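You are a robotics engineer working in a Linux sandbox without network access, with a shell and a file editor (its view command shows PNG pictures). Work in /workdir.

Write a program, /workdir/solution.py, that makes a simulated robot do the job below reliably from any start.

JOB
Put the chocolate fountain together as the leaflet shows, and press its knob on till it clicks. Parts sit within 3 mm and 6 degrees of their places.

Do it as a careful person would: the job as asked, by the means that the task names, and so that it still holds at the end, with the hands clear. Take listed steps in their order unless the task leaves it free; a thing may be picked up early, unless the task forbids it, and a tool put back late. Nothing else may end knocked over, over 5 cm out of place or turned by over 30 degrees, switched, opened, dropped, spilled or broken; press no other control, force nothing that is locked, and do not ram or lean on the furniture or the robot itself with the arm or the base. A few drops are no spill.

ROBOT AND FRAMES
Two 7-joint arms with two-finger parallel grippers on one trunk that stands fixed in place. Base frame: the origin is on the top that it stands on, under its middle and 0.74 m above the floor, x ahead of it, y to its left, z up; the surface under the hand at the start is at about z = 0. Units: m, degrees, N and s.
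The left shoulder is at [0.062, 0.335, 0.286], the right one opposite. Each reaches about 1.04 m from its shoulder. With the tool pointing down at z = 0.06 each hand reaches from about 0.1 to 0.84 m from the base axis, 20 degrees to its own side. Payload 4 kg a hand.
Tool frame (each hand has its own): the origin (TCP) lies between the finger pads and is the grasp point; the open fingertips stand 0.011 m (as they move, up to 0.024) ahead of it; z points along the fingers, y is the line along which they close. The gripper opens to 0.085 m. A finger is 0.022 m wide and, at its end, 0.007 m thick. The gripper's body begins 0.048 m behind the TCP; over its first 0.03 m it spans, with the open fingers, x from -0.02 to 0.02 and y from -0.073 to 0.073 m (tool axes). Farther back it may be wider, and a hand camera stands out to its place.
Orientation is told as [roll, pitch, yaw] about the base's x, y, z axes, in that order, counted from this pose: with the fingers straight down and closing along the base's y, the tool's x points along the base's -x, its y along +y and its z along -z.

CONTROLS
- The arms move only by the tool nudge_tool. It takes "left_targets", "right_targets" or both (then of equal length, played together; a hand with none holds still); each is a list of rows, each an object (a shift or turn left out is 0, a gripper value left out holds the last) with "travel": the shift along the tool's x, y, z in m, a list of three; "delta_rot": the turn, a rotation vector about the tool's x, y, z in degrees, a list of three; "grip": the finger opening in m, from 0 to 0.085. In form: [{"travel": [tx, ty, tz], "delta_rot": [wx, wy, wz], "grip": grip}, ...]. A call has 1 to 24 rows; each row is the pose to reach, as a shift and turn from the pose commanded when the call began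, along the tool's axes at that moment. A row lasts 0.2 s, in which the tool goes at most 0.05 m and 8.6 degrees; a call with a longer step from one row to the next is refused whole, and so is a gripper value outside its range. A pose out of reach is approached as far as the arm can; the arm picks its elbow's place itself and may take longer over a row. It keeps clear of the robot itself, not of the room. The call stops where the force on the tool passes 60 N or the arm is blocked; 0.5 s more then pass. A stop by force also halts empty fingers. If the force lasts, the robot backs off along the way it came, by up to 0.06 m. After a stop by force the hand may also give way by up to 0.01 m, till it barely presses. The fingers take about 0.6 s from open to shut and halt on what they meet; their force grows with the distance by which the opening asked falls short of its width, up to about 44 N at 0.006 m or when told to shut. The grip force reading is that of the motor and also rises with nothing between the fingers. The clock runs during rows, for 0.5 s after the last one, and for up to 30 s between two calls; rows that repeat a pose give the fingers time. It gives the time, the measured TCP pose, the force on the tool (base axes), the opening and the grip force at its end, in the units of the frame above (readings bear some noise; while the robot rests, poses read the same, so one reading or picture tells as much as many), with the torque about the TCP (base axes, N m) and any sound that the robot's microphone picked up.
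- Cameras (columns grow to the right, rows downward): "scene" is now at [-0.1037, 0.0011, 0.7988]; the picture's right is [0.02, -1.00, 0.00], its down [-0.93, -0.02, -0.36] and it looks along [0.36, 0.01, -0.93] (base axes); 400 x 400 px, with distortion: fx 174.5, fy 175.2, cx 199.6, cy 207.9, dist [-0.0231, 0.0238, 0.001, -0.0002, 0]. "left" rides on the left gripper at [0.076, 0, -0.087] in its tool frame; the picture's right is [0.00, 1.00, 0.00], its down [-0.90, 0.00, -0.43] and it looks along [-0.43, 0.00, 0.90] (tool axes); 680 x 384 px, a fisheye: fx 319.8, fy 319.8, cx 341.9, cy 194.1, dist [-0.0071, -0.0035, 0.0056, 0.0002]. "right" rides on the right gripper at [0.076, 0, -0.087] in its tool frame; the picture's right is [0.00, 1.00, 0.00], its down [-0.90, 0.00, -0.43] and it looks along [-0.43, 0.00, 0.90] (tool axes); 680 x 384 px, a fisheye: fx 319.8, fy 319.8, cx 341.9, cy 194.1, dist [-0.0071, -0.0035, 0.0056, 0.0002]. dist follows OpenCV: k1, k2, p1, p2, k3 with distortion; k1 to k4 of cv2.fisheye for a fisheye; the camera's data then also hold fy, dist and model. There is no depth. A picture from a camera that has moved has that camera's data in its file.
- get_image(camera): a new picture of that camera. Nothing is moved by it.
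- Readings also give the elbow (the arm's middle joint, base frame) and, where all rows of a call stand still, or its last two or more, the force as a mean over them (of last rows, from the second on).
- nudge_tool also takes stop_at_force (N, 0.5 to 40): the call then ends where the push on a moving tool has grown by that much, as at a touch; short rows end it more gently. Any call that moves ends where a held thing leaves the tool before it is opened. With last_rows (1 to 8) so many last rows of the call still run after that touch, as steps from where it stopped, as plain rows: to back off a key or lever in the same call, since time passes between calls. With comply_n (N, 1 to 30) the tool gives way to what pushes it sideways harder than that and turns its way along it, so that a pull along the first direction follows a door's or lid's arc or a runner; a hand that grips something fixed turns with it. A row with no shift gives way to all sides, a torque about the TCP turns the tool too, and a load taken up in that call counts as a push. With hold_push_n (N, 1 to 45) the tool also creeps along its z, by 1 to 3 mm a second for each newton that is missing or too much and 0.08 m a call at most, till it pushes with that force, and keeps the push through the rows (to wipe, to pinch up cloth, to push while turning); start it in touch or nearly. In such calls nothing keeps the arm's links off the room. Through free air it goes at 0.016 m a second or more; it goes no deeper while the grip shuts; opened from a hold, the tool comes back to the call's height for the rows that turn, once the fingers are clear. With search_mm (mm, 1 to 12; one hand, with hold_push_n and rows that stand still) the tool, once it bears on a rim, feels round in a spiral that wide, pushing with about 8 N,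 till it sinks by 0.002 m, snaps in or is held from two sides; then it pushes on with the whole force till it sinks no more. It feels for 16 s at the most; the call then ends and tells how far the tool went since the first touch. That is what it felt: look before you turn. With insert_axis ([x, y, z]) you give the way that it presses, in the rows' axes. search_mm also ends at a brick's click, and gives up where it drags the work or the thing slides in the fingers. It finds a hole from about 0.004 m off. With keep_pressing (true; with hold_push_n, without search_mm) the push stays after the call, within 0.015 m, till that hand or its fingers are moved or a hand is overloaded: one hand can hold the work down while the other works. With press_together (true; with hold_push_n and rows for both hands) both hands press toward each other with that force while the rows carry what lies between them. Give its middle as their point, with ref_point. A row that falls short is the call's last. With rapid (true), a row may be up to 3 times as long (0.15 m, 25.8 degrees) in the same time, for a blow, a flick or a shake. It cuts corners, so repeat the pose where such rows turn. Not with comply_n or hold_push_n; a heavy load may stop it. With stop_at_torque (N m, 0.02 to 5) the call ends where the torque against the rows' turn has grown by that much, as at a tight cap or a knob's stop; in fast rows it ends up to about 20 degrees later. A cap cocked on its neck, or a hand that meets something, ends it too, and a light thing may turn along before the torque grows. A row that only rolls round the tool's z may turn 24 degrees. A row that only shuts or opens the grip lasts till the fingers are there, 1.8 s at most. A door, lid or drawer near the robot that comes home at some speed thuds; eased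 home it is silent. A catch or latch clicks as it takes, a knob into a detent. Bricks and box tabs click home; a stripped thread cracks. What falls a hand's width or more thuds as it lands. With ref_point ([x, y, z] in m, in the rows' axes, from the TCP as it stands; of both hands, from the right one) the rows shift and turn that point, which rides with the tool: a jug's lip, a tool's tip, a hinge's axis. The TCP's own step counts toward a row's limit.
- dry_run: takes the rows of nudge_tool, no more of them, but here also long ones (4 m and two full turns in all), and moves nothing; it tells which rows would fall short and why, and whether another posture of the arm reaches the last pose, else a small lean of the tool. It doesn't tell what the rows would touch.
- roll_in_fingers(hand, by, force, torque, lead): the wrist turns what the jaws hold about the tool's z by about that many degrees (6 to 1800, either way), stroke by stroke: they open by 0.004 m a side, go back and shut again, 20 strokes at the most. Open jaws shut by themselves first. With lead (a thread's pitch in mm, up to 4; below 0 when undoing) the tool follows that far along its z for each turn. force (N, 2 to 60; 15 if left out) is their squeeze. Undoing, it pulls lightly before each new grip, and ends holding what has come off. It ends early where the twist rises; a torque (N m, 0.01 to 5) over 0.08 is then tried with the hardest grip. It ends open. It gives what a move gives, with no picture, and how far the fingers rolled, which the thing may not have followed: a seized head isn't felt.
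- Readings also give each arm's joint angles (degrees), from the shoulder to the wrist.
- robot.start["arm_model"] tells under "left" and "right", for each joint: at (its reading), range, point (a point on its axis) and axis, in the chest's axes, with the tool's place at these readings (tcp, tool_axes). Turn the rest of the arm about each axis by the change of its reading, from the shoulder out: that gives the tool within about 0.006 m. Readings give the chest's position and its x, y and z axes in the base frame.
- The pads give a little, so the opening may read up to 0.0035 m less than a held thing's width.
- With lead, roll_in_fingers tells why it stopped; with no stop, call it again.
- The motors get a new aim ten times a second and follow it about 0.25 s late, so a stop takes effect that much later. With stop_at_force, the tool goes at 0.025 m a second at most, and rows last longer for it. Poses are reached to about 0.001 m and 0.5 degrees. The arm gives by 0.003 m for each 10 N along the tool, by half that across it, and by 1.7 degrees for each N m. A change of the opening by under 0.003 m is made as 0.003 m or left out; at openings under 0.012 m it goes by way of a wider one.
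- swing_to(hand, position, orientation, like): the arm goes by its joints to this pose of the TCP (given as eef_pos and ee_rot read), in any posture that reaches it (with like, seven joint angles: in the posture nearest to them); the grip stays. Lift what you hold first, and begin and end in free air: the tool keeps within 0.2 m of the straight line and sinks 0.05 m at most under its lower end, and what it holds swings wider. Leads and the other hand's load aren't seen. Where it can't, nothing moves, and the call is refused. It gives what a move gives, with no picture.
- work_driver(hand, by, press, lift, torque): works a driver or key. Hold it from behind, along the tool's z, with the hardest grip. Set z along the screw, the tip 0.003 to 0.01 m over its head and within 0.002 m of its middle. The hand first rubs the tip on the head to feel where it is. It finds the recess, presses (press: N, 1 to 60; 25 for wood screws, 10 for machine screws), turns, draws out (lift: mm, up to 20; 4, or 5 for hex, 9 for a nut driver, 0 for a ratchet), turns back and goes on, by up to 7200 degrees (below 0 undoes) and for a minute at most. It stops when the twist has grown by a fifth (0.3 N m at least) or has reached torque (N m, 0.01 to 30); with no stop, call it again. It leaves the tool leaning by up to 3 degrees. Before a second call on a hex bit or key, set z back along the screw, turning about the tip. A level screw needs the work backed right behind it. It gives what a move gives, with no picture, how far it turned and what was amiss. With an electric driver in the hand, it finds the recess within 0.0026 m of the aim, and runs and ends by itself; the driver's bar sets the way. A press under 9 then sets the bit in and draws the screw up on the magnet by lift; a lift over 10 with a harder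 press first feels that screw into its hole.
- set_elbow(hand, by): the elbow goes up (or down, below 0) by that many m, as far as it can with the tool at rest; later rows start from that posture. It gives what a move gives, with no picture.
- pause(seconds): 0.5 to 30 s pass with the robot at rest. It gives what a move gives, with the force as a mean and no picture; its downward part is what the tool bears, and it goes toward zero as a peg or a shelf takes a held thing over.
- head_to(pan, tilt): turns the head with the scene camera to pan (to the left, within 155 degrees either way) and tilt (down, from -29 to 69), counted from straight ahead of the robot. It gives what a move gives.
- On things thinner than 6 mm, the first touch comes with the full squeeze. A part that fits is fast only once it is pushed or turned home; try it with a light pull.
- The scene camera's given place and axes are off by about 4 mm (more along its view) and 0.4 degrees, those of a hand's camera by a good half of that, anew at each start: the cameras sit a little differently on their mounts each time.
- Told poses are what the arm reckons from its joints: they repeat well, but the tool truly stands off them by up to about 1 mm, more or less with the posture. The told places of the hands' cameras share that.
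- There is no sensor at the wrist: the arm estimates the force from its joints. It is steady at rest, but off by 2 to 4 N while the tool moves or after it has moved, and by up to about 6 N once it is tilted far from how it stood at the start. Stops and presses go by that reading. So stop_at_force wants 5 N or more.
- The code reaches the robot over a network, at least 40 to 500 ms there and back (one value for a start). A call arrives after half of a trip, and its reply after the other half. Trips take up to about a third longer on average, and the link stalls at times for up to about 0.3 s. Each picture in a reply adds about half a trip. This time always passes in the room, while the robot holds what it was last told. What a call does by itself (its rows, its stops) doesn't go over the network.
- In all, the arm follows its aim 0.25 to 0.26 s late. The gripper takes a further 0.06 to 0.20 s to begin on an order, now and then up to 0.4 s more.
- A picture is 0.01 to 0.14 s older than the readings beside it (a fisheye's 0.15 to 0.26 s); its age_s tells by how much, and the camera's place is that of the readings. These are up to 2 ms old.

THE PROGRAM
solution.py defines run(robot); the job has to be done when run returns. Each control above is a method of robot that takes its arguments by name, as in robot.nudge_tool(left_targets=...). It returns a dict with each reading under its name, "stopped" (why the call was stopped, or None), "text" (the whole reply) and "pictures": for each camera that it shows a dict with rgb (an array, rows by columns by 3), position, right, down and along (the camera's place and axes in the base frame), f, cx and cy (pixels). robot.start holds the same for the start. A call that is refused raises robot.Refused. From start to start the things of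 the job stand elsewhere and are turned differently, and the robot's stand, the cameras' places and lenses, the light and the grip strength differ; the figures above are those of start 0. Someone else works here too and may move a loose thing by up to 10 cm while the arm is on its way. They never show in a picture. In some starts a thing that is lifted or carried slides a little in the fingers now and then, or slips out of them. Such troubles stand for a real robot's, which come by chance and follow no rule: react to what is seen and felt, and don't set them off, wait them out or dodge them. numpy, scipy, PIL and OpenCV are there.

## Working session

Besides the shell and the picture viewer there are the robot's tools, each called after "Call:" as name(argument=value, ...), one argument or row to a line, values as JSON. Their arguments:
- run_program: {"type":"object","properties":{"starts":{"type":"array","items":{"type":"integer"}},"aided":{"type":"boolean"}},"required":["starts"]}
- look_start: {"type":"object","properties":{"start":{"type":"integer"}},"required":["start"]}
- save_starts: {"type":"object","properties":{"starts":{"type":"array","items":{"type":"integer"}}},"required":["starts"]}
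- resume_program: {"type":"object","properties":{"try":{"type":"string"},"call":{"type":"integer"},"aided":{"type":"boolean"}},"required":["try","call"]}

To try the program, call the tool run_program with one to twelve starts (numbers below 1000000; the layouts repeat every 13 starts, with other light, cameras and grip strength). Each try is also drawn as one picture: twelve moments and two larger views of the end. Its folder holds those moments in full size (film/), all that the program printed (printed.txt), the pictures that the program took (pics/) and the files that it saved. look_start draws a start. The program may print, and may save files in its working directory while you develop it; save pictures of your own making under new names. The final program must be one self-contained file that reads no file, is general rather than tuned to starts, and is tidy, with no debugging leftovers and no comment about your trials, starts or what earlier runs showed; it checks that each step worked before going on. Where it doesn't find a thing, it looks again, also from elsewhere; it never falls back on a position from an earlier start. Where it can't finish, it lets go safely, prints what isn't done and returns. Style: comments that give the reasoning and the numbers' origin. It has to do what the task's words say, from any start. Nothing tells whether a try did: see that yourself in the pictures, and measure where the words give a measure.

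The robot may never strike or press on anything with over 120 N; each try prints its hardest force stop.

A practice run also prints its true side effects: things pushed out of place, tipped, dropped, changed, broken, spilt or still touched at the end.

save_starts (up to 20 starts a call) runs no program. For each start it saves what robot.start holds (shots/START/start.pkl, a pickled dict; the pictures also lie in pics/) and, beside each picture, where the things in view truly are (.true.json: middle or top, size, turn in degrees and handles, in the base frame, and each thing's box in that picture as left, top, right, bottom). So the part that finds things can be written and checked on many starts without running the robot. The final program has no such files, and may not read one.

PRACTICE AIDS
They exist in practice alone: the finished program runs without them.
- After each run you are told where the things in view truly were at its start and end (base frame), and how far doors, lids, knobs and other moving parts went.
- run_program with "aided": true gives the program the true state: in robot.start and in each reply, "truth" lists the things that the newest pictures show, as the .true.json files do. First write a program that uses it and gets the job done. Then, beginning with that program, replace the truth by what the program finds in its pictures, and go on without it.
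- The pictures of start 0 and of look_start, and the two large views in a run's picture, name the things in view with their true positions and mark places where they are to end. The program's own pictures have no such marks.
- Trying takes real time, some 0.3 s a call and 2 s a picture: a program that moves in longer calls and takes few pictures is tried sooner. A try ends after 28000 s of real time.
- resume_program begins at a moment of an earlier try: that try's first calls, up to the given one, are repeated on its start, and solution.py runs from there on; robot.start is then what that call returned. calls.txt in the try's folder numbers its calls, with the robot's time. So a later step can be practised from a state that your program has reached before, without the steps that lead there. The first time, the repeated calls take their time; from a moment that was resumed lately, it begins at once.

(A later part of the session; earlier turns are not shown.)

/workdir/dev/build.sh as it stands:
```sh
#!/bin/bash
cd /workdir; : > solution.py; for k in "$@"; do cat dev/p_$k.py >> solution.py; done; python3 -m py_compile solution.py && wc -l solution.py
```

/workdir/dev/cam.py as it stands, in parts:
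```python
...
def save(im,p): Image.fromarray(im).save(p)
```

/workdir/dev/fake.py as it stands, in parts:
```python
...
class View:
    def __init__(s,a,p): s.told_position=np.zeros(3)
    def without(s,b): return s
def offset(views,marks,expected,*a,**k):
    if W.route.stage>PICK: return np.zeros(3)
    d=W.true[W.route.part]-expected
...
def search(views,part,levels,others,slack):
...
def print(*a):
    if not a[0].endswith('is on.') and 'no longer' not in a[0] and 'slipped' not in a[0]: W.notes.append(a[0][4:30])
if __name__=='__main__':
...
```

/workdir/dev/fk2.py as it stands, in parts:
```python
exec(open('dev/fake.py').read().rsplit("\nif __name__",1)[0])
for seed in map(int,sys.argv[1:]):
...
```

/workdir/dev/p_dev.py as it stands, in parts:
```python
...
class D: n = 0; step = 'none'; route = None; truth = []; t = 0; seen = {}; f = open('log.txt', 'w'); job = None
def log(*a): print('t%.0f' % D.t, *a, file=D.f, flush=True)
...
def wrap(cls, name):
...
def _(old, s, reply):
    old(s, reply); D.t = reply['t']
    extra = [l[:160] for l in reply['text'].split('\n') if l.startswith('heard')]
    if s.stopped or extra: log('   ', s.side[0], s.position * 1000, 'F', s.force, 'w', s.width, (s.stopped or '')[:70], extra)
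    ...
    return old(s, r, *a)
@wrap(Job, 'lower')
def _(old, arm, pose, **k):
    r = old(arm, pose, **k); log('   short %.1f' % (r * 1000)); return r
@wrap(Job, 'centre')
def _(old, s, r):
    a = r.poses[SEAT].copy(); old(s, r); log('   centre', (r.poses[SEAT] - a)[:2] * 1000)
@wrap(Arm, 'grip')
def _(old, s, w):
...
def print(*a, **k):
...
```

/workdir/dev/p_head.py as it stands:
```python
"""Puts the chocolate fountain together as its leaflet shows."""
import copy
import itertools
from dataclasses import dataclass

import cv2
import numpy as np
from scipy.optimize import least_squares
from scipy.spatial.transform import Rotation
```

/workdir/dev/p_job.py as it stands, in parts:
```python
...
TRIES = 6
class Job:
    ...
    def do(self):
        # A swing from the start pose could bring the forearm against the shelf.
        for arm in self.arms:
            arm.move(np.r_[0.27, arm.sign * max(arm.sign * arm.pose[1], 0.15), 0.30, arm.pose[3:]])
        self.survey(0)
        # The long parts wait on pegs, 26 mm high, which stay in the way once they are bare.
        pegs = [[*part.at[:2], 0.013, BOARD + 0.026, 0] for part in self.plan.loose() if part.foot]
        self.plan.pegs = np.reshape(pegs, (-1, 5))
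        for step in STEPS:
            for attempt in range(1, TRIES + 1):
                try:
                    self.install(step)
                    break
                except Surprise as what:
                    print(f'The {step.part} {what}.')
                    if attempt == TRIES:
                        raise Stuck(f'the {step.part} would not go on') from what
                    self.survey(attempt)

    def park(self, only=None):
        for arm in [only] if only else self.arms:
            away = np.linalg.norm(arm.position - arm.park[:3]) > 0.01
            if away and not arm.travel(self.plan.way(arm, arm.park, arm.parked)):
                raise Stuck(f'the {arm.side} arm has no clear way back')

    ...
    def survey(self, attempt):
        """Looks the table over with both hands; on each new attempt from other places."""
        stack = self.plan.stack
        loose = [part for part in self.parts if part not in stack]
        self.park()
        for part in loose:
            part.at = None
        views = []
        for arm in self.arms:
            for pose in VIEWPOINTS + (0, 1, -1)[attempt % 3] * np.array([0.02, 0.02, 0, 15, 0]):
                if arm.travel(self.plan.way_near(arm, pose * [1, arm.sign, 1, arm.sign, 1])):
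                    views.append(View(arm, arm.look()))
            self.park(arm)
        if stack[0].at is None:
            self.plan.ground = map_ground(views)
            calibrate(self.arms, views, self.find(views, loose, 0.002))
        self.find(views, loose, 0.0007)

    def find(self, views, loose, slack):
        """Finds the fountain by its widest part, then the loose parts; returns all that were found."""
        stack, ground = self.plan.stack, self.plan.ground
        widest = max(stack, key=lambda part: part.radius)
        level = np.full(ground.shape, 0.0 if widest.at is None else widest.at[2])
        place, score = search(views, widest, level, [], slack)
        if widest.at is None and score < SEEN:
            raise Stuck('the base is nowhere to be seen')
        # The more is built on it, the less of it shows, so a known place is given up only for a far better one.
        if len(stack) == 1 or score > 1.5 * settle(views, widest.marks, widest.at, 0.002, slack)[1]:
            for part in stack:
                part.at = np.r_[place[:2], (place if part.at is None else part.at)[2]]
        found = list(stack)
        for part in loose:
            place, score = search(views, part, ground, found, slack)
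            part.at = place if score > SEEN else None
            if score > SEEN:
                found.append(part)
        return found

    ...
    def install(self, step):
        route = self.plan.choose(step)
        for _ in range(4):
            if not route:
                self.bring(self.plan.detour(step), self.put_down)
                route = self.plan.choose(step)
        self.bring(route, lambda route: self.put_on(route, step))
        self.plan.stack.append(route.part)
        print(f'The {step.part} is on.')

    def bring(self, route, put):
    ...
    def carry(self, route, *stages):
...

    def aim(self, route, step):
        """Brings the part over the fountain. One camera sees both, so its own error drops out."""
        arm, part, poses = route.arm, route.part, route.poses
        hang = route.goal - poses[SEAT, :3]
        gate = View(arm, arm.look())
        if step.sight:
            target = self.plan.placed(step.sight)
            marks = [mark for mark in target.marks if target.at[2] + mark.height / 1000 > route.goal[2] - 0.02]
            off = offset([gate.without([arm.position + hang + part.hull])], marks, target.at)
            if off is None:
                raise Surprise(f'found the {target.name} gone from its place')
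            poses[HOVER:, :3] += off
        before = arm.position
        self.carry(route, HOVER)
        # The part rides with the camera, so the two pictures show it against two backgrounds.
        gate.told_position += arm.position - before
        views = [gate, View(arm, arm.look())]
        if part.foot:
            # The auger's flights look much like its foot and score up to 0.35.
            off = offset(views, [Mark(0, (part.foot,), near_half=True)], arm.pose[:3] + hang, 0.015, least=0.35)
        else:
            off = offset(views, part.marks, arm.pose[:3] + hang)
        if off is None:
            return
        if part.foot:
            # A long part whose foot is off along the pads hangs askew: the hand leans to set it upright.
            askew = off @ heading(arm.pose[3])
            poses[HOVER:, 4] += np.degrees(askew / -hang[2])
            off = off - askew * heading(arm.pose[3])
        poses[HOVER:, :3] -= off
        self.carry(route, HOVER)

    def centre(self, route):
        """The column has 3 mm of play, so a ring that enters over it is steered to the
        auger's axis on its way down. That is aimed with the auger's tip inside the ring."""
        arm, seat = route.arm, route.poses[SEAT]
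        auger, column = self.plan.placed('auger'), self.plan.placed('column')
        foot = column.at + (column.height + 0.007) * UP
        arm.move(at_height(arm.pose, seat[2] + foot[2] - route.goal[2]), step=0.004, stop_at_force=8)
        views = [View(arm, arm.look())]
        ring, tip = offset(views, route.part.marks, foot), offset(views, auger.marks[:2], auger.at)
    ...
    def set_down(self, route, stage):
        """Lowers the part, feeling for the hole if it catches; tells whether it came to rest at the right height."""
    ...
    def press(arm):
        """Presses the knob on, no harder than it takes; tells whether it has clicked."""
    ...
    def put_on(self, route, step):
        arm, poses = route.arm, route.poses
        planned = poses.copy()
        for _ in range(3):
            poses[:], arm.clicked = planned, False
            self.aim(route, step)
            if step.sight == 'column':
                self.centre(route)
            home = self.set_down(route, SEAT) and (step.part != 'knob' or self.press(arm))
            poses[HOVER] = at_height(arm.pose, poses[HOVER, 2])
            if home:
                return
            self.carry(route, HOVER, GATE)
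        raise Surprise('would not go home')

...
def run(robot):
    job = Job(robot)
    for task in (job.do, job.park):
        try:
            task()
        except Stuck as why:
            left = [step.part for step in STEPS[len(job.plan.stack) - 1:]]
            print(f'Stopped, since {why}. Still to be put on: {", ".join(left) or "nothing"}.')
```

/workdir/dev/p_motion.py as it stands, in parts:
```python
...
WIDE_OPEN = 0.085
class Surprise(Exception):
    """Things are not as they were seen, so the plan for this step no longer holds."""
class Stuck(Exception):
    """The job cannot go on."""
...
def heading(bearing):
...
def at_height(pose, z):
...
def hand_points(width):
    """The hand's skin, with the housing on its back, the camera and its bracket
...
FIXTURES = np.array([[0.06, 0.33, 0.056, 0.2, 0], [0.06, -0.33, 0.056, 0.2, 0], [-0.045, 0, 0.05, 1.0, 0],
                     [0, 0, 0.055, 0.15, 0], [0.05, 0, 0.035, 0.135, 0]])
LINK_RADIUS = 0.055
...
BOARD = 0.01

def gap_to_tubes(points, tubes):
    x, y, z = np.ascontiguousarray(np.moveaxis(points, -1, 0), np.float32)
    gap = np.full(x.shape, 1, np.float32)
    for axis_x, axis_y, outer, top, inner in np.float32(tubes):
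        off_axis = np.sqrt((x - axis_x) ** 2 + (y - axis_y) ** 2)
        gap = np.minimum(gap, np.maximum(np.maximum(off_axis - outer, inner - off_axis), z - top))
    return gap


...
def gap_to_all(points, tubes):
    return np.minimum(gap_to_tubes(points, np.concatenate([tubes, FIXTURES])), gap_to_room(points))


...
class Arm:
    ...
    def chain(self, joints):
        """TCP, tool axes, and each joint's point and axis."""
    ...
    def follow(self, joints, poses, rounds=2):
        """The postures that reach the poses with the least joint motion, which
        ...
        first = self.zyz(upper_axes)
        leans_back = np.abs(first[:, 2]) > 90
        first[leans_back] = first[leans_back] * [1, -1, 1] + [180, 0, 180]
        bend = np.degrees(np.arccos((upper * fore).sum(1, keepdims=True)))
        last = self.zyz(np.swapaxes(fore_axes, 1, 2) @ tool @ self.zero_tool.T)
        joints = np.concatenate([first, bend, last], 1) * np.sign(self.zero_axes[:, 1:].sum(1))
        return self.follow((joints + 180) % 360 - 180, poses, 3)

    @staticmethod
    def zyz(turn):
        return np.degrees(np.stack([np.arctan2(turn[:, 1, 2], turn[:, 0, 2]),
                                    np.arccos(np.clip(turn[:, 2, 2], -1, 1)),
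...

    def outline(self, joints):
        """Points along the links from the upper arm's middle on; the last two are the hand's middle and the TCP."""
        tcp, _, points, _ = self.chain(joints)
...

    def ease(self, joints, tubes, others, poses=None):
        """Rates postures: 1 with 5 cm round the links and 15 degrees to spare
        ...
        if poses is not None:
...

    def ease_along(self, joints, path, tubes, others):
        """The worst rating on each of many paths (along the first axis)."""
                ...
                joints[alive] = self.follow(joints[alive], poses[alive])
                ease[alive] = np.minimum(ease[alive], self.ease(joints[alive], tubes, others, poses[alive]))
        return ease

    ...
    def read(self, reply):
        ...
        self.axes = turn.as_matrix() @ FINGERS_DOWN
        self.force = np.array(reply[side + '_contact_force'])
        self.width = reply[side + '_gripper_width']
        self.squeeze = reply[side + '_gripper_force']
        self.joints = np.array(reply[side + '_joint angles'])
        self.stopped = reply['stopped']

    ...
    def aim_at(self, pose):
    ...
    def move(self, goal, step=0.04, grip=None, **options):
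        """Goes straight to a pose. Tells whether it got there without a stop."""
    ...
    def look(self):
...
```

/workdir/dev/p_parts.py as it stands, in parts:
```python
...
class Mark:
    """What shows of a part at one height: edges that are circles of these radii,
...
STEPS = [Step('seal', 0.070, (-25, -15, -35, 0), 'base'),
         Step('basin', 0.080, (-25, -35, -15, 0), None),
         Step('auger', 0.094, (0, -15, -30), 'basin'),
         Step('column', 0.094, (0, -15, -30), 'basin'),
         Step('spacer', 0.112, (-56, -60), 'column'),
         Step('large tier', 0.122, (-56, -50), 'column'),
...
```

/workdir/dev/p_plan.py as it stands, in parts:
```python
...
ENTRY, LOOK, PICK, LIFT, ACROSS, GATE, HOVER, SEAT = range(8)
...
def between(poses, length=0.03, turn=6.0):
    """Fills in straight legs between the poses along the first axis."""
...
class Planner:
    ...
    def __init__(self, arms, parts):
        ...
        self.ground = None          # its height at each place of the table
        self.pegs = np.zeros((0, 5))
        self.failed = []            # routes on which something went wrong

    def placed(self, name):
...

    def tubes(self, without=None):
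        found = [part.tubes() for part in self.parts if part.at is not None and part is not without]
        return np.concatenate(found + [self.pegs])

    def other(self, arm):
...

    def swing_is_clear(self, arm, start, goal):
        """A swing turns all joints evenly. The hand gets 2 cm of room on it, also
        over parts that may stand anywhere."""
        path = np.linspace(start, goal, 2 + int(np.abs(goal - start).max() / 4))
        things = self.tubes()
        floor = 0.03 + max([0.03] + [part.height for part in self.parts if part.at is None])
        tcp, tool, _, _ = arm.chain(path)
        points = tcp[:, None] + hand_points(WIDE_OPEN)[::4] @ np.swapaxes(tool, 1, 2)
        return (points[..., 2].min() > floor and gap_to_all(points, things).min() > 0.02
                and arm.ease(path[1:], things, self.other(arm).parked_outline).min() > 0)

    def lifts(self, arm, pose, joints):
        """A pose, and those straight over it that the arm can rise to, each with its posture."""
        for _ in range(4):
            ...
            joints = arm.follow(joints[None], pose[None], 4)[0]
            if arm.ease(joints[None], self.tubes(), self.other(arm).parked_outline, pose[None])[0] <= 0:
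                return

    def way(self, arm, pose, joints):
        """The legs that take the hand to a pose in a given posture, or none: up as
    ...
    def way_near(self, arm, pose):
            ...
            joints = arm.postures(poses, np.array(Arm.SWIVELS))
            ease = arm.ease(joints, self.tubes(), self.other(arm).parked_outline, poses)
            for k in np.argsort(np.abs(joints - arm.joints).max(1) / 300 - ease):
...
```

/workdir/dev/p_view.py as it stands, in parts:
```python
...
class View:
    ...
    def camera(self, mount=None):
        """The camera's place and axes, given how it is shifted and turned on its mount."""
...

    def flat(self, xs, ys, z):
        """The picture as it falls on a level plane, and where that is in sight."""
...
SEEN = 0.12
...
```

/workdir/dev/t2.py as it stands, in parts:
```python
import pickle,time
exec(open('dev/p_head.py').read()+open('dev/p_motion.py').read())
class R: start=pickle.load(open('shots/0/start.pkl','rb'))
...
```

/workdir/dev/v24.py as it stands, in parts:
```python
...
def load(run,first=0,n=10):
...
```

```bash
cd /workdir; export OMP_NUM_THREADS=1 OPENBLAS_NUM_THREADS=1; python3 - <<'E'
import re
def sub(f,a,b):
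    s=open(f).read(); assert s.count(a)==1,(f,a,s.count(a)); open(f,'w').write(s.replace(a,b))
J='dev/p_job.py'; M='dev/p_motion.py'; P='dev/p_plan.py'; V='dev/p_view.py'; D='dev/p_dev.py'
s=open(J).read(); a=s.index('    def aim(self'); b=s.index('    @staticmethod\n    def lower')
s=s[:a]+'''    def aim(self, route, step):
        """Brings the part over the fountain. One camera sees both, so its own error drops out."""
        arm, poses = route.arm, route.poses
        hang = route.goal - poses[SEAT, :3]
        gate = View(arm, arm.look())
        past_part = gate.without([arm.position + hang + route.part.hull])
        off = self.sight(past_part, step) if step.sight else 0.0
        poses[HOVER:, :3] += off
        self.hover(route, gate, hang)
        if step.sight == 'column':
            # The column has 3 mm of play, so a ring enters over it but is steered to the axis on its way down.
            poses[SEAT, :3] += self.sight_axis(route, past_part) - off

    def sight(self, view, step):
        """How far the part to aim by stands from where it is expected. Its lower marks are hidden by now."""
        target = self.plan.placed(step.sight)
        marks = [mark for mark in target.marks if target.at[2] + mark.height / 1000 > step.seat - 0.02]
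        off = offset([view], marks, target.at)
        if off is None:
            raise Surprise(f'found the {target.name} gone from its place')
        return off

    def hover(self, route, gate, hang):
        """Goes on from the gate, and makes up for how the part has come to hang in the fingers."""
        arm, part, poses = route.arm, route.part, route.poses
        before = arm.position
        self.carry(route, HOVER)
        # The part rides with the camera, so the two pictures show it against two backgrounds.
        views = [gate.moved(arm.position - before), View(arm, arm.look())]
        if part.foot:
            # The auger's flights look much like its foot and score up to 0.35.
            off = offset(views, [Mark(0, (part.foot,), near_half=True)], arm.position + hang, 0.015, least=0.35)
        else:
            off = offset(views, part.marks, arm.position + hang)
        if off is None:
            return
        if part.foot:
            # A long part whose foot is off along the pads hangs askew: the hand leans to set it upright.
            askew = off @ heading(arm.pose[3])
            poses[HOVER:, 4] += np.degrees(askew / -hang[2])
            off = off - askew * heading(arm.pose[3])
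        poses[HOVER:, :3] -= off
        self.carry(route, HOVER)

    def sight_axis(self, route, gate):
        """How far the auger's tip stands from where it is expected, with the held ring lowered
        round it. The ring's own edges, 5 mm and more from the tip, are kept out of the search."""
        arm, auger, column = route.arm, self.plan.placed('auger'), self.plan.placed('column')
        over_seat = column.at[2] + column.height + 0.007 - route.goal[2]
        arm.move(at_height(arm.pose, route.poses[SEAT, 2] + over_seat), step=0.004, stop_at_force=8)
        off = offset([gate, View(arm, arm.look())], auger.marks[:2], auger.at, 0.002)
        return 0.0 if off is None else off

'''+s[b:]
open(J,'w').write(s)
sub(J,'''            if step.sight == 'column':
                self.centre(route)
            home''','''            home''')
sub(V,'''    def flat(self''','''    def moved(self, by):
        """The same picture, for something that has since moved along with the camera."""
        view = copy.copy(self)
        view.told_position = self.told_position + by
        return view

    def flat(self''')
s=open(M).read(); a=s.index('    def ease(self'); b=s.index('    def ease_along')
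s=s[:a]+'''    def room(self, joints, tubes, others):
        """The least gap round the links; from the other arm the robot itself wants 3 cm more."""
        points = self.outline(joints)
        apart = np.linalg.norm(points[:, :, None] - others, axis=-1).min((1, 2)) - 1.5 * LINK_RADIUS
        return np.minimum(gap_to_all(points[:, :-2], tubes).min(1), apart) - LINK_RADIUS

    def ease(self, joints, poses, tubes, others):
        """Rates postures for poses: 1 with 5 cm round the links and 15 degrees to spare
        in every joint, 0 at 1 cm or 3 degrees, and below 0 if not to be used."""
        spare = np.minimum(joints - self.limits[0], self.limits[1] - joints).min(1)
        # A nearly straight elbow is as awkward as a joint at its stop.
        spare = np.minimum(spare, joints[:, 3] - 20)
        rating = np.minimum((self.room(joints, tubes, others) - 0.01) / 0.04, (spare - 3) / 12)
        reached = np.linalg.norm(self.chain(joints)[0] - poses[:, :3], axis=1) < 0.005
        return np.where(reached, np.minimum(rating, 1), -1)

'''+s[b:]
open(M,'w').write(s)
sub(M,"self.ease(joints[alive], tubes, others, poses[alive])","self.ease(joints[alive], poses[alive], tubes, others)")
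sub(P,"arm.ease(joints[None], self.tubes(), self.other(arm).parked_outline, pose[None])","arm.ease(joints[None], pose[None], self.tubes(), self.other(arm).parked_outline)")
sub(P,"arm.ease(joints, self.tubes(), self.other(arm).parked_outline, poses)","arm.ease(joints, poses, self.tubes(), self.other(arm).parked_outline)")
s=open(P).read(); a=s.index('    def swing_is_clear'); b=s.index('    def lifts')
s=s[:a]+'''    def swing_is_clear(self, arm, start, goal):
        """A swing turns all joints evenly. The links get 1 cm of room on it (or what they
        had at its start) and the hand 2 cm, also over parts that may stand anywhere."""
        path = np.linspace(start, goal, 2 + int(np.abs(goal - start).max() / 4))
        things = self.tubes()
        floor = 0.03 + max([0.03] + [part.height for part in self.parts if part.at is None])
        tcp, tool, _, _ = arm.chain(path)
        points = tcp[:, None] + hand_points(WIDE_OPEN)[::4] @ np.swapaxes(tool, 1, 2)
        room = arm.room(path, things, self.other(arm).parked_outline)
        return (points[..., 2].min() > floor and gap_to_all(points, things).min() > 0.02
                and room.min() > min(0.01, room[0] - 0.002))

'''+s[b:]
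open(P,'w').write(s)
s=open(D).read(); a=s.index("@wrap(Job, 'centre')"); b=s.index("@wrap(Arm, 'grip')"); open(D,'w').write(s[:a]+s[b:])
sub('dev/fake.py',"    def without(s,b): return s\n","    def without(s,b): return s\n    def moved(s,b): return s\n")
E
cat > dev/t7.py <<'E'
# start postures: is there a way to the parking places, and how does the swing go
import pickle,sys,glob
exec(''.join(open('dev/p_%s.py'%k).read() for k in ('head','motion','parts','plan','view','job')))
np.set_printoptions(suppress=True,linewidth=200,precision=2); seen=[]
for f in sorted(glob.glob('shots/*/start.pkl')):
    class R: start=pickle.load(open(f,'rb'))
    job=Job(R)
    for a in job.arms:
        q0=a.joints.copy(); p0=a.pose.copy()
        goal=np.r_[0.27, a.sign * max(a.sign * a.pose[1], 0.15), 0.30, a.pose[3:]]; q=a.joints[None]; room=1
        for p in between(np.stack([a.pose,goal])): q=a.follow(q,p[None]); room=min(room,gap_to_all(a.outline(q),job.plan.tubes()).min()-LINK_RADIUS)
        a.joints=q[0]; a.aim_at(goal); w=job.plan.way(a,a.park,a.parked)
        t=a.chain(np.linspace(q[0],a.parked,20))[0]; dev=np.linalg.norm(t-np.linspace(t[0],t[-1],20),axis=1).max()
        new=all(np.abs(q0-s).max()>25 for s in seen)
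        if new: seen.append(q0)
        if new or len(w)!=3 or room<.02: print(f.split('/')[1],a.side[0],p0,q0.round(),'j7 %.0f room %.3f legs %d dev %.2f low %.2f'%(q[0,6],room,len(w),dev,t[:,2].min()))
E
python3 dev/t7.py
```

```text
0 l [  0.37   0.05   0.32 180.    -0.  ] [ 24.  18. -25.  86.   8.  79. 131.] j7 142 room 0.011 legs 3 dev 0.04 low 0.30
0 r [  0.38  -0.39   0.36 179.9   -0.  ] [102. -35.  70.  96.  33.  96. 148.] j7 140 room 0.006 legs 3 dev 0.04 low 0.30
1 l [  0.38   0.01   0.3  180.     0.1 ] [ 50.  20.   8.  84.  -3.  77. 138.] j7 139 room 0.009 legs 3 dev 0.04 low 0.30
1 r [  0.3   -0.35   0.3  179.7   -0.2 ] [-101.  -30.  -58.  114.  -26.   84. -131.] j7 -129 room 0.053 legs 3 dev 0.03 low 0.30
10 l [  0.37   0.03   0.34 179.9    0.  ] [ 49.  16.   8.  80.  -2.  84. 139.] j7 139 room 0.010 legs 3 dev 0.04 low 0.30
1000 l [  0.38   0.03   0.36 180.    -0.  ] [ 46.  17.   3.  77.  -1.  86. 137.] j7 139 room 0.010 legs 3 dev 0.04 low 0.30
1001 l [  0.38   0.02   0.3  179.9   -0.  ] [ 27.  21. -26.  85.   9.  76. 127.] j7 142 room 0.009 legs 3 dev 0.04 low 0.30
1001 r [  0.38  -0.39   0.37 179.9   -0.  ] [102. -34.  70.  95.  32.  97. 149.] j7 140 room 0.004 legs 3 dev 0.04 low 0.30
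1002 l [  0.37  -0.04   0.33 180.    -0.  ] [ 54.  24.   8.  71.  -3.  85. 134.] j7 139 room 0.010 legs 3 dev 0.04 low 0.30
1002 r [  0.39  -0.38   0.31 179.9   -0.  ] [  12.    4.   23.  102.   -2.   74. -169.] j7 -175 room -0.004 legs 3 dev 0.00 low 0.30
1003 l [  0.38  -0.01   0.33 179.8   -0.  ] [ 47.  21.   0.  77.  -0.  83. 134.] j7 140 room 0.010 legs 3 dev 0.04 low 0.30
1003 r [  0.48  -0.57   0.33 180.    -0.  ] [ -35.   25.   -9.   71.    4.   84. -153.] j7 -131 room -0.009 legs 3 dev 0.01 low 0.30
1004 l [  0.37   0.05   0.37 180.    -0.  ] [ 36.  15.  -7.  77.   2.  88. 136.] j7 140 room 0.012 legs 3 dev 0.04 low 0.30
1004 r [  0.37  -0.39   0.36 180.    -0.  ] [100. -35.  69.  97.  33.  96. 148.] j7 140 room 0.011 legs 3 dev 0.04 low 0.30
1005 l [  0.38   0.02   0.28 180.    -0.  ] [ 39.  20.  -8.  86.   3.  74. 133.] j7 140 room 0.009 legs 3 dev 0.04 low 0.30
1006 l [  0.37   0.04   0.34 179.9   -0.  ] [ 39.  16.  -5.  81.   2.  83. 136.] j7 140 room 0.011 legs 3 dev 0.04 low 0.30
1006 r [  0.38  -0.39   0.35 179.9   -0.  ] [103. -36.  70.  97.  34.  96. 146.] j7 138 room 0.003 legs 3 dev 0.04 low 0.30
1007 l [  0.38   0.02   0.36 180.    -0.  ] [ 50.  18.   8.  75.  -2.  88. 138.] j7 139 room 0.009 legs 3 dev 0.04 low 0.30
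1008 l [  0.38   0.02   0.34 180.    -0.  ] [ 44.  18.  -0.  79.   0.  83. 136.] j7 140 room 0.010 legs 3 dev 0.04 low 0.30
1009 l [  0.38   0.     0.36 180.     0.1 ] [ 46.  20.   0.  73.  -0.  87. 134.] j7 139 room 0.009 legs 3 dev 0.04 low 0.30
1010 l [  0.37   0.03   0.27 179.9   -0.  ] [ 40.  20.  -5.  90.   2.  71. 135.] j7 140 room 0.010 legs 3 dev 0.04 low 0.30
1011 l [  0.37  -0.04   0.34 180.    -0.  ] [ 52.  24.   5.  69.  -2.  87. 132.] j7 139 room 0.010 legs 3 dev 0.04 low 0.30
1012 l [  0.37   0.03   0.35 179.9   -0.  ] [ 41.  16.  -2.  79.   1.  84. 136.] j7 140 room 0.010 legs 3 dev 0.04 low 0.30
1013 l [  0.37   0.04   0.28 179.8    0.1 ] [ 37.  18.  -8.  90.   3.  71. 135.] j7 140 room 0.011 legs 3 dev 0.04 low 0.30
1013 r [  0.37  -0.4    0.37 180.2    0.2 ] [ 99. -34.  68.  95.  32.  97. 150.] j7 142 room 0.014 legs 3 dev 0.04 low 0.30
1014 l [  0.38   0.01   0.34 180.     0.1 ] [ 45.  20.  -1.  77.   0.  83. 134.] j7 140 room 0.009 legs 3 dev 0.04 low 0.30
1014 r [  0.39  -0.38   0.3  179.9   -0.  ] [  13.    4.   24.  104.   -2.   72. -169.] j7 -175 room -0.003 legs 3 dev 0.00 low 0.30
1015 l [  0.38   0.01   0.32 180.    -0.  ] [ 47.  19.   2.  80.  -1.  81. 136.] j7 139 room 0.009 legs 3 dev 0.04 low 0.30
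1015 r [  0.37  -0.4    0.34 180.    -0.  ] [ 99. -38.  68. 101.  34.  94. 147.] j7 140 room 0.018 legs 3 dev 0.04 low 0.30
1016 l [  0.37   0.05   0.32 180.    -0.  ] [ 38.  16.  -5.  85.   2.  79. 136.] j7 140 room 0.011 legs 3 dev 0.04 low 0.30
1016 r [  0.38  -0.39   0.35 180.    -0.  ] [102. -38.  68.  99.  35.  96. 145.] j7 138 room 0.009 legs 3 dev 0.04 low 0.30
1017 l [  0.38   0.02   0.37 180.     0.1 ] [ 46.  18.   3.  74.  -1.  88. 136.] j7 139 room 0.009 legs 3 dev 0.04 low 0.30
1018 l [  0.38  -0.02   0.34 180.    -0.1 ] [ 47.  22.  -1.  72.   0.  86. 132.] j7 140 room 0.009 legs 3 dev 0.04 low 0.30
1019 l [  0.38   0.02   0.35 180.    -0.  ] [ 46.  18.   2.  78.  -1.  84. 137.] j7 139 room 0.010 legs 3 dev 0.04 low 0.30
11 l [  0.38  -0.01   0.35 180.    -0.  ] [ 46.  21.  -1.  72.   0.  87. 132.] j7 140 room 0.009 legs 3 dev 0.04 low 0.30
11 r [  0.4   -0.37   0.34 180.     0.1 ] [104. -25.  84.  97.  25.  86. 157.] j7 149 room -0.015 legs 3 dev 0.02 low 0.30
12 l [  0.37   0.04   0.33 179.8   -0.  ] [ 39.  16.  -5.  83.   2.  81. 136.] j7 140 room 0.011 legs 3 dev 0.04 low 0.30
2 l [  0.38  -0.01   0.31 180.    -0.  ] [ 48.  21.   3.  79.  -1.  80. 134.] j7 139 room 0.009 legs 3 dev 0.04 low 0.30
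3 l [  0.38  -0.02   0.28 179.9   -0.  ] [ 46.  23.  -2.  82.   1.  75. 132.] j7 140 room 0.009 legs 3 dev 0.04 low 0.30
4 l [  0.38   0.01   0.32 180.2   -0.1 ] [ 32.  21. -20.  79.   7.  82. 128.] j7 141 room 0.008 legs 3 dev 0.04 low 0.30
4 r [  0.39  -0.38   0.37 179.9   -0.1 ] [104. -34.  72.  94.  32.  96. 149.] j7 140 room -0.003 legs 3 dev 0.04 low 0.30
43 l [  0.38   0.02   0.36 180.    -0.  ] [ 46.  18.   2.  76.  -1.  87. 136.] j7 139 room 0.009 legs 3 dev 0.04 low 0.30
43 r [  0.39  -0.37   0.31 179.9   -0.  ] [  15.    5.   24.  102.   -2.   74. -170.] j7 -176 room -0.009 legs 3 dev 0.00 low 0.30
5 l [  0.38  -0.03   0.25 180.1   -0.1 ] [ 48.  26.  -0.  84.   0.  70. 131.] j7 140 room 0.012 legs 3 dev 0.04 low 0.30
5 r [  0.34  -0.42   0.35 180.    -0.3 ] [ -20.   -2.   -2.  100.   -0.   82. -162.] j7 -157 room 0.039 legs 3 dev 0.00 low 0.30
6 l [  0.38   0.02   0.3  180.    -0.  ] [ 41.  19.  -5.  85.   2.  76. 134.] j7 140 room 0.009 legs 3 dev 0.04 low 0.30
7 l [  0.38  -0.01   0.27 179.9   -0.  ] [ 34.  24. -19.  84.   8.  73. 126.] j7 141 room 0.009 legs 3 dev 0.04 low 0.30
8 l [  0.37  -0.04   0.28 180.    -0.  ] [ 51.  25.   3.  79.  -1.  76. 132.] j7 139 room 0.010 legs 3 dev 0.04 low 0.30
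9 l [  0.38   0.02   0.27 180.     0.1 ] [ 49.  20.   6.  88.  -2.  72. 138.] j7 139 room 0.009 legs 3 dev 0.04 low 0.30
9 r [  0.37  -0.4    0.32 180.     0.1 ] [102. -42.  67. 104.  38.  94. 141.] j7 136 room 0.015 legs 3 dev 0.05 low 0.30
```

Call:
save_starts(
  starts=[1020,1021,1022,1023,1024,1025,1026,1027,1028,1029,1030,1031,1032,1033,1034,1035,1036,1037,1038,1039],
)

```text
shots/1020: start.pkl, pics/000_scene.true.json, pics/000_right.true.json, pics/000_left.true.json
shots/1021: start.pkl, pics/000_scene.true.json, pics/000_right.true.json, pics/000_left.true.json
shots/1022: start.pkl, pics/000_scene.true.json, pics/000_right.true.json, pics/000_left.true.json
shots/1023: start.pkl, pics/000_scene.true.json, pics/000_right.true.json, pics/000_left.true.json
shots/1024: start.pkl, pics/000_scene.true.json, pics/000_right.true.json, pics/000_left.true.json
shots/1025: start.pkl, pics/000_scene.true.json, pics/000_right.true.json, pics/000_left.true.json
shots/1026: start.pkl, pics/000_scene.true.json, pics/000_right.true.json, pics/000_left.true.json
shots/1027: start.pkl, pics/000_scene.true.json, pics/000_right.true.json, pics/000_left.true.json
shots/1028: start.pkl, pics/000_scene.true.json, pics/000_right.true.json, pics/000_left.true.json
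shots/1029: start.pkl, pics/000_scene.true.json, pics/000_right.true.json, pics/000_left.true.json
shots/1030: start.pkl, pics/000_scene.true.json, pics/000_right.true.json, pics/000_left.true.json
shots/1031: start.pkl, pics/000_scene.true.json, pics/000_right.true.json, pics/000_left.true.json
shots/1032: start.pkl, pics/000_scene.true.json, pics/000_right.true.json, pics/000_left.true.json
shots/1033: start.pkl, pics/000_scene.true.json, pics/000_right.true.json, pics/000_left.true.json
shots/1034: start.pkl, pics/000_scene.true.json, pics/000_right.true.json, pics/000_left.true.json
shots/1035: start.pkl, pics/000_scene.true.json, pics/000_right.true.json, pics/000_left.true.json
shots/1036: start.pkl, pics/000_scene.true.json, pics/000_right.true.json, pics/000_left.true.json
shots/1037: start.pkl, pics/000_scene.true.json, pics/000_right.true.json, pics/000_left.true.json
shots/1038: start.pkl, pics/000_scene.true.json, pics/000_right.true.json, pics/000_left.true.json
shots/1039: start.pkl, pics/000_scene.true.json, pics/000_right.true.json, pics/000_left.true.json
```

Call:
save_starts(
  starts=[1040,1041,1042,1043,1044,1045,1046,1047,1048,1049,1050,1051,1052,1053,1054,1055,1056,1057,1058,1059],
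)

```text
shots/1040: start.pkl, pics/000_scene.true.json, pics/000_right.true.json, pics/000_left.true.json
shots/1041: start.pkl, pics/000_scene.true.json, pics/000_right.true.json, pics/000_left.true.json
shots/1042: start.pkl, pics/000_scene.true.json, pics/000_right.true.json, pics/000_left.true.json
shots/1043: start.pkl, pics/000_scene.true.json, pics/000_right.true.json, pics/000_left.true.json
shots/1044: start.pkl, pics/000_scene.true.json, pics/000_right.true.json, pics/000_left.true.json
shots/1045: start.pkl, pics/000_scene.true.json, pics/000_right.true.json, pics/000_left.true.json
shots/1046: start.pkl, pics/000_scene.true.json, pics/000_right.true.json, pics/000_left.true.json
shots/1047: start.pkl, pics/000_scene.true.json, pics/000_right.true.json, pics/000_left.true.json
shots/1048: start.pkl, pics/000_scene.true.json, pics/000_right.true.json, pics/000_left.true.json
shots/1049: start.pkl, pics/000_scene.true.json, pics/000_right.true.json, pics/000_left.true.json
shots/1050: start.pkl, pics/000_scene.true.json, pics/000_right.true.json, pics/000_left.true.json
shots/1051: start.pkl, pics/000_scene.true.json, pics/000_right.true.json, pics/000_left.true.json
shots/1052: start.pkl, pics/000_scene.true.json, pics/000_right.true.json, pics/000_left.true.json
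shots/1053: start.pkl, pics/000_scene.true.json, pics/000_right.true.json, pics/000_left.true.json
shots/1054: start.pkl, pics/000_scene.true.json, pics/000_right.true.json, pics/000_left.true.json
shots/1055: start.pkl, pics/000_scene.true.json, pics/000_right.true.json, pics/000_left.true.json
shots/1056: start.pkl, pics/000_scene.true.json, pics/000_right.true.json, pics/000_left.true.json
shots/1057: start.pkl, pics/000_scene.true.json, pics/000_right.true.json, pics/000_left.true.json
shots/1058: start.pkl, pics/000_scene.true.json, pics/000_right.true.json, pics/000_left.true.json
shots/1059: start.pkl, pics/000_scene.true.json, pics/000_right.true.json, pics/000_left.true.json
```

Call:
save_starts(
  starts=[1060,1061,1062,1063,1064,1065,1066,1067,1068,1069,1070,1071,1072,1073,1074,1075,1076,1077,1078,1079],
)

```text
shots/1060: start.pkl, pics/000_scene.true.json, pics/000_right.true.json, pics/000_left.true.json
shots/1061: start.pkl, pics/000_scene.true.json, pics/000_right.true.json, pics/000_left.true.json
shots/1062: start.pkl, pics/000_scene.true.json, pics/000_right.true.json, pics/000_left.true.json
shots/1063: start.pkl, pics/000_scene.true.json, pics/000_right.true.json, pics/000_left.true.json
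shots/1064: start.pkl, pics/000_scene.true.json, pics/000_right.true.json, pics/000_left.true.json
shots/1065: start.pkl, pics/000_scene.true.json, pics/000_right.true.json, pics/000_left.true.json
shots/1066: start.pkl, pics/000_scene.true.json, pics/000_right.true.json, pics/000_left.true.json
shots/1067: start.pkl, pics/000_scene.true.json, pics/000_right.true.json, pics/000_left.true.json
shots/1068: start.pkl, pics/000_scene.true.json, pics/000_right.true.json, pics/000_left.true.json
shots/1069: start.pkl, pics/000_scene.true.json, pics/000_right.true.json, pics/000_left.true.json
shots/1070: start.pkl, pics/000_scene.true.json, pics/000_right.true.json, pics/000_left.true.json
shots/1071: start.pkl, pics/000_scene.true.json, pics/000_right.true.json, pics/000_left.true.json
shots/1072: start.pkl, pics/000_scene.true.json, pics/000_right.true.json, pics/000_left.true.json
shots/1073: start.pkl, pics/000_scene.true.json, pics/000_right.true.json, pics/000_left.true.json
shots/1074: start.pkl, pics/000_scene.true.json, pics/000_right.true.json, pics/000_left.true.json
shots/1075: start.pkl, pics/000_scene.true.json, pics/000_right.true.json, pics/000_left.true.json
shots/1076: start.pkl, pics/000_scene.true.json, pics/000_right.true.json, pics/000_left.true.json
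shots/1077: start.pkl, pics/000_scene.true.json, pics/000_right.true.json, pics/000_left.true.json
shots/1078: start.pkl, pics/000_scene.true.json, pics/000_right.true.json, pics/000_left.true.json
shots/1079: start.pkl, pics/000_scene.true.json, pics/000_right.true.json, pics/000_left.true.json
```

Call:
save_starts(
  starts=[1080,1081,1082,1083,1084,1085,1086,1087,1088,1089,1090,1091,1092,1093,1094,1095,1096,1097,1098,1099],
)

```text
shots/1080: start.pkl, pics/000_scene.true.json, pics/000_right.true.json, pics/000_left.true.json
shots/1081: start.pkl, pics/000_scene.true.json, pics/000_right.true.json, pics/000_left.true.json
shots/1082: start.pkl, pics/000_scene.true.json, pics/000_right.true.json, pics/000_left.true.json
shots/1083: start.pkl, pics/000_scene.true.json, pics/000_right.true.json, pics/000_left.true.json
shots/1084: start.pkl, pics/000_scene.true.json, pics/000_right.true.json, pics/000_left.true.json
shots/1085: start.pkl, pics/000_scene.true.json, pics/000_right.true.json, pics/000_left.true.json
shots/1086: start.pkl, pics/000_scene.true.json, pics/000_right.true.json, pics/000_left.true.json
shots/1087: start.pkl, pics/000_scene.true.json, pics/000_right.true.json, pics/000_left.true.json
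shots/1088: start.pkl, pics/000_scene.true.json, pics/000_right.true.json, pics/000_left.true.json
shots/1089: start.pkl, pics/000_scene.true.json, pics/000_right.true.json, pics/000_left.true.json
shots/1090: start.pkl, pics/000_scene.true.json, pics/000_right.true.json, pics/000_left.true.json
shots/1091: start.pkl, pics/000_scene.true.json, pics/000_right.true.json, pics/000_left.true.json
shots/1092: start.pkl, pics/000_scene.true.json, pics/000_right.true.json, pics/000_left.true.json
shots/1093: start.pkl, pics/000_scene.true.json, pics/000_right.true.json, pics/000_left.true.json
shots/1094: start.pkl, pics/000_scene.true.json, pics/000_right.true.json, pics/000_left.true.json
shots/1095: start.pkl, pics/000_scene.true.json, pics/000_right.true.json, pics/000_left.true.json
shots/1096: start.pkl, pics/000_scene.true.json, pics/000_right.true.json, pics/000_left.true.json
shots/1097: start.pkl, pics/000_scene.true.json, pics/000_right.true.json, pics/000_left.true.json
shots/1098: start.pkl, pics/000_scene.true.json, pics/000_right.true.json, pics/000_left.true.json
shots/1099: start.pkl, pics/000_scene.true.json, pics/000_right.true.json, pics/000_left.true.json
```

```bash
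cd /workdir; export OMP_NUM_THREADS=1 OPENBLAS_NUM_THREADS=1; sed -i 's/if new or len(w)!=3 or room<.02:/if new or len(w)!=3 or room<-.02 or dev>.08 or abs(q[0,6])>170:/' dev/t7.py; python3 dev/t7.py; dev/build.sh head motion parts plan view job dev; python3 dev/smoke.py | tail -5; python3 dev/fake.py 0 5; python3 -c "
from PIL import Image
import glob
a=[Image.open('shots/1003/pics/000_%s.png'%k) for k in('scene','right')]
im=Image.new('RGB',(1080,400)); im.paste(a[0],(0,0)); im.paste(a[1],(400,0)); im.save('pics/s.png')"
```

```text
0 l [  0.37   0.05   0.32 180.    -0.  ] [ 24.  18. -25.  86.   8.  79. 131.] j7 142 room 0.011 legs 3 dev 0.04 low 0.30
0 r [  0.38  -0.39   0.36 179.9   -0.  ] [102. -35.  70.  96.  33.  96. 148.] j7 140 room 0.006 legs 3 dev 0.04 low 0.30
1 l [  0.38   0.01   0.3  180.     0.1 ] [ 50.  20.   8.  84.  -3.  77. 138.] j7 139 room 0.009 legs 3 dev 0.04 low 0.30
1 r [  0.3   -0.35   0.3  179.7   -0.2 ] [-101.  -30.  -58.  114.  -26.   84. -131.] j7 -129 room 0.053 legs 3 dev 0.03 low 0.30
1002 r [  0.39  -0.38   0.31 179.9   -0.  ] [  12.    4.   23.  102.   -2.   74. -169.] j7 -175 room -0.004 legs 3 dev 0.00 low 0.30
1003 r [  0.48  -0.57   0.33 180.    -0.  ] [ -35.   25.   -9.   71.    4.   84. -153.] j7 -131 room -0.009 legs 3 dev 0.01 low 0.30
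1014 r [  0.39  -0.38   0.3  179.9   -0.  ] [  13.    4.   24.  104.   -2.   72. -169.] j7 -175 room -0.003 legs 3 dev 0.00 low 0.30
1035 r [  0.39  -0.38   0.31 180.1   -0.  ] [  13.    4.   24.  102.   -2.   75. -170.] j7 -175 room -0.007 legs 3 dev 0.00 low 0.30
1039 l [  0.37  -0.03   0.46 179.8    0.1 ] [ 49.  25.   1.  46.  -1. 109. 132.] j7 140 room 0.010 legs 3 dev 0.04 low 0.30
1078 r [  0.35  -0.42   0.36 179.9    0.  ] [ -19.   -2.   -2.   98.   -0.   84. -163.] j7 -157 room 0.037 legs 3 dev 0.00 low 0.30
1082 r [  0.4   -0.37   0.31 180.    -0.  ] [  15.    5.   25.  102.   -2.   74. -170.] j7 -177 room -0.010 legs 3 dev 0.00 low 0.30
1085 r [  0.39  -0.37   0.31 179.9   -0.  ] [  14.    4.   24.  101.   -2.   75. -170.] j7 -176 room -0.009 legs 3 dev 0.00 low 0.30
1096 r [  0.39  -0.37   0.29 180.    -0.  ] [  15.    5.   25.  105.   -2.   70. -169.] j7 -177 room -0.008 legs 3 dev 0.00 low 0.30
43 r [  0.39  -0.37   0.31 179.9   -0.  ] [  15.    5.   24.  102.   -2.   74. -170.] j7 -176 room -0.009 legs 3 dev 0.00 low 0.30
1313 solution.py
calls ok 75
```

View /workdir/pics/s.png

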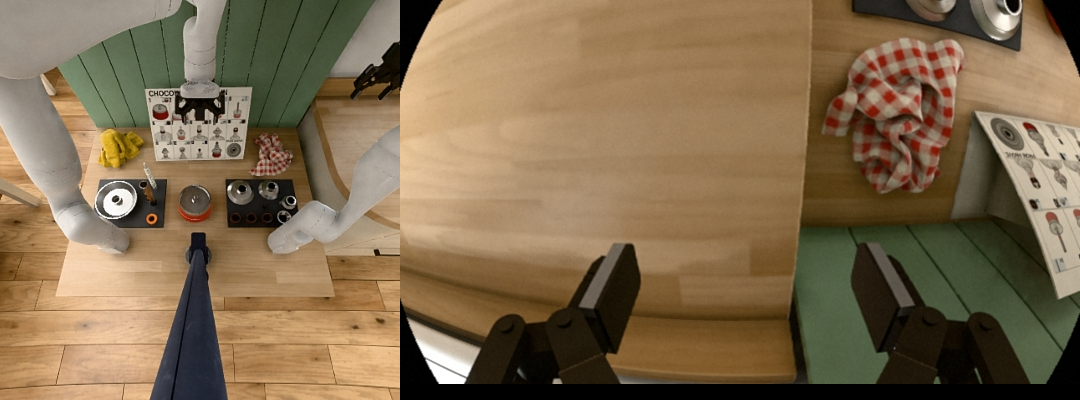

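```bash
cd /workdir; export OMP_NUM_THREADS=1 OPENBLAS_NUM_THREADS=1; python3 - <<'E'
def sub(f,a,b):
    s=open(f).read(); assert s.count(a)==1,(f,a,s.count(a)); open(f,'w').write(s.replace(a,b))
J='dev/p_job.py'; M='dev/p_motion.py'; P='dev/p_plan.py'; V='dev/p_view.py'; D='dev/p_dev.py'; H='dev/p_head.py'; T='dev/p_parts.py'
sub(H,'''"""Puts the chocolate fountain together as its leaflet shows."""''','''"""Puts the chocolate fountain together as its leaflet shows.

Both hands' cameras look the table over and find each part by its circles. For
each step of the leaflet, the hand, side and posture with the most room are
chosen; the part is taken, aimed at the fountain by sight and lowered till it
rests. The height at which it rests tells whether it is home, and for the knob
its click. After any surprise the table is looked over anew and the step redone.
"""''')
s=open(J).read(); a=s.index("        self.survey(0)\n"); b=s.index("    def park(")
open(J,'w').write(s[:a]+'''        for step in STEPS:
            for attempt in range(TRIES):
                try:
                    if attempt or step is STEPS[0]:
                        self.survey(attempt)
                    self.install(step)
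                    break
                except Surprise as what:
                    print(f'The {step.part} {what}.')
            else:
                raise Stuck(f'the {step.part} would not go on')
        print('The fountain is together, and its knob has clicked.')

'''+s[b:])
sub(J,'''        self.find(views, loose, 0.0007)
''','''        for part in self.find(views, loose, 0.0007):
            # The long parts wait on pegs, 26 mm high, which stay in the way once they are bare.
            if part.foot and part in loose:
                self.plan.pegs.setdefault(part, [[*part.at[:2], 0.013, BOARD + 0.026, 0]])
''')
sub(J,'''        if widest.at is None and score < SEEN:
            raise Stuck('the base is nowhere to be seen')''','''        if len(stack) == 1 and score < SEEN:
            raise Surprise('has no base in sight to go on')''')
sub(J,'''        print(f'The {step.part} is on.')
''','')
sub(J,'''            home = self.set_down(route, SEAT) and (step.part != 'knob' or self.press(arm))
''','''            home = self.set_down(route, SEAT)
            if step.part == 'knob':
                home = arm.clicked or (home and self.press(arm))
''')
sub(J,"        except Stuck as why:","        except (Stuck, robot.Refused) as why:")
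sub(P,"        self.pegs = np.zeros((0, 5))\n","        self.pegs = {}              # for each long part, the peg that it stood on\n")
sub(P,"np.concatenate(found + [self.pegs])","np.concatenate([FIXTURES, *found, *self.pegs.values()])")
sub(P,'''    def tubes(self, without=None):
''','''    def tubes(self, without=None):
        """All that stands on the table, as upright tubes."""
''')
sub(M,"gap_to_tubes(points, np.concatenate([tubes, FIXTURES]))","gap_to_tubes(points, tubes)")
sub(M,"        self.force = np.array(reply[side + '_contact_force'])\n","")
sub(M,"        self.squeeze = reply[side + '_gripper_force']\n","")
sub(D,"    old(s, reply); D.t = reply['t']\n","    old(s, reply); D.t = reply['t']; s.force = np.array(reply[s.side + '_contact_force']); s.squeeze = reply[s.side + '_gripper_force']\n")
sub(D,"@wrap(Job, 'lower')","""@wrap(Job, 'install')
def _(old, s, step):
    old(s, step); log('== The %s is on.' % step.part)
@wrap(Job, 'lower')""")
sub('dev/fake.py',"if not a[0].endswith('is on.')","if not a[0].endswith('clicked.')")
E
dev/build.sh head motion parts plan view job; python3 -m pyflakes solution.py 2>&1 | head; awk 'length>120' solution.py | wc -l; grep -n "^\s*#\|\"\"\"" solution.py | grep -i "score\|left alone\|up to\|seen\|start\|run\b\|trial\|test" ; sed -n 1,25p solution.py; python3 dev/smoke.py | tail -3; python3 dev/fake.py 30 36
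```

```text
1247 solution.py
python3.13: No module named pyflakes
0
25:    """Things are not as they were seen, so the plan for this step no longer holds."""
346:        # A picture is up to 0.26 s older than its camera's told place, so the arm comes to rest first.
404:        """Whether the fingers stand as they do on this part; the pads give by up to 3.5 mm."""
582:        # Room for the arm and the hand counts most (up to 12 mm round the hand),
675:        had at its start) and the hand 2 cm, also over parts that may stand anywhere."""
783:# Finding parts. Seen on a level plane at a mark's height, the mark is a true
802:    """How much of a line lies on edges that run its way, and how much of it is in sight."""
852:    """The best place, to a fraction of a cell, and its score."""
936:    where the parts stand. Left alone, they differ by up to 5 mm."""
989:        # A swing from the start pose could bring the forearm against the shelf.
1152:            # The auger's flights look much like its foot and score up to 0.35.
"""Puts the chocolate fountain together as its leaflet shows.

Both hands' cameras look the table over and find each part by its circles. For
each step of the leaflet, the hand, side and posture with the most room are
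chosen; the part is taken, aimed at the fountain by sight and lowered till it
rests. The height at which it rests tells whether it is home, and for the knob
its click. After any surprise the table is looked over anew and the step redone.
"""
import copy
import itertools
from dataclasses import dataclass

import cv2
import numpy as np
from scipy.optimize import least_squares
from scipy.spatial.transform import Rotation

UP = np.array([0.0, 0.0, 1.0])
FINGERS_DOWN = np.diag([-1.0, 1.0, -1.0])
CAMERA_IN_TOOL = np.array([0.076, 0.0, -0.087])
WIDE_OPEN = 0.085


class Surprise(Exception):
    """Things are not as they were seen, so the plan for this step no longer holds."""
The fountain is together, and its knob has clicked.
calls ok 75
```

```bash
cd /workdir; export OMP_NUM_THREADS=1 OPENBLAS_NUM_THREADS=1; sed -i '/^CAMERA_IN_TOOL/d' dev/p_motion.py; dev/build.sh head motion parts plan view job; python3 - <<'E'
import ast,collections
t=ast.parse(open('/workdir/solution.py').read()); st=collections.Counter(); ld=collections.Counter()
for n in ast.walk(t):
    if isinstance(n,ast.Name): (st if isinstance(n.ctx,ast.Store) else ld)[n.id]+=1
    elif isinstance(n,ast.Attribute): (st if isinstance(n.ctx,ast.Store) else ld)[n.attr]+=1
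    elif isinstance(n,(ast.FunctionDef,ast.ClassDef)): st[n.name]+=1
print('unused',[k for k in st if not ld[k]])
E
grep -c CAMERA_IN solution.py; python3 dev/smoke.py | tail -2; cp solution.py dev/sol_014.py
```

```text
1246 solution.py
unused ['run', '__init__', '__post_init__', '_']
0
The fountain is together, and its knob has clicked.
calls ok 75
```

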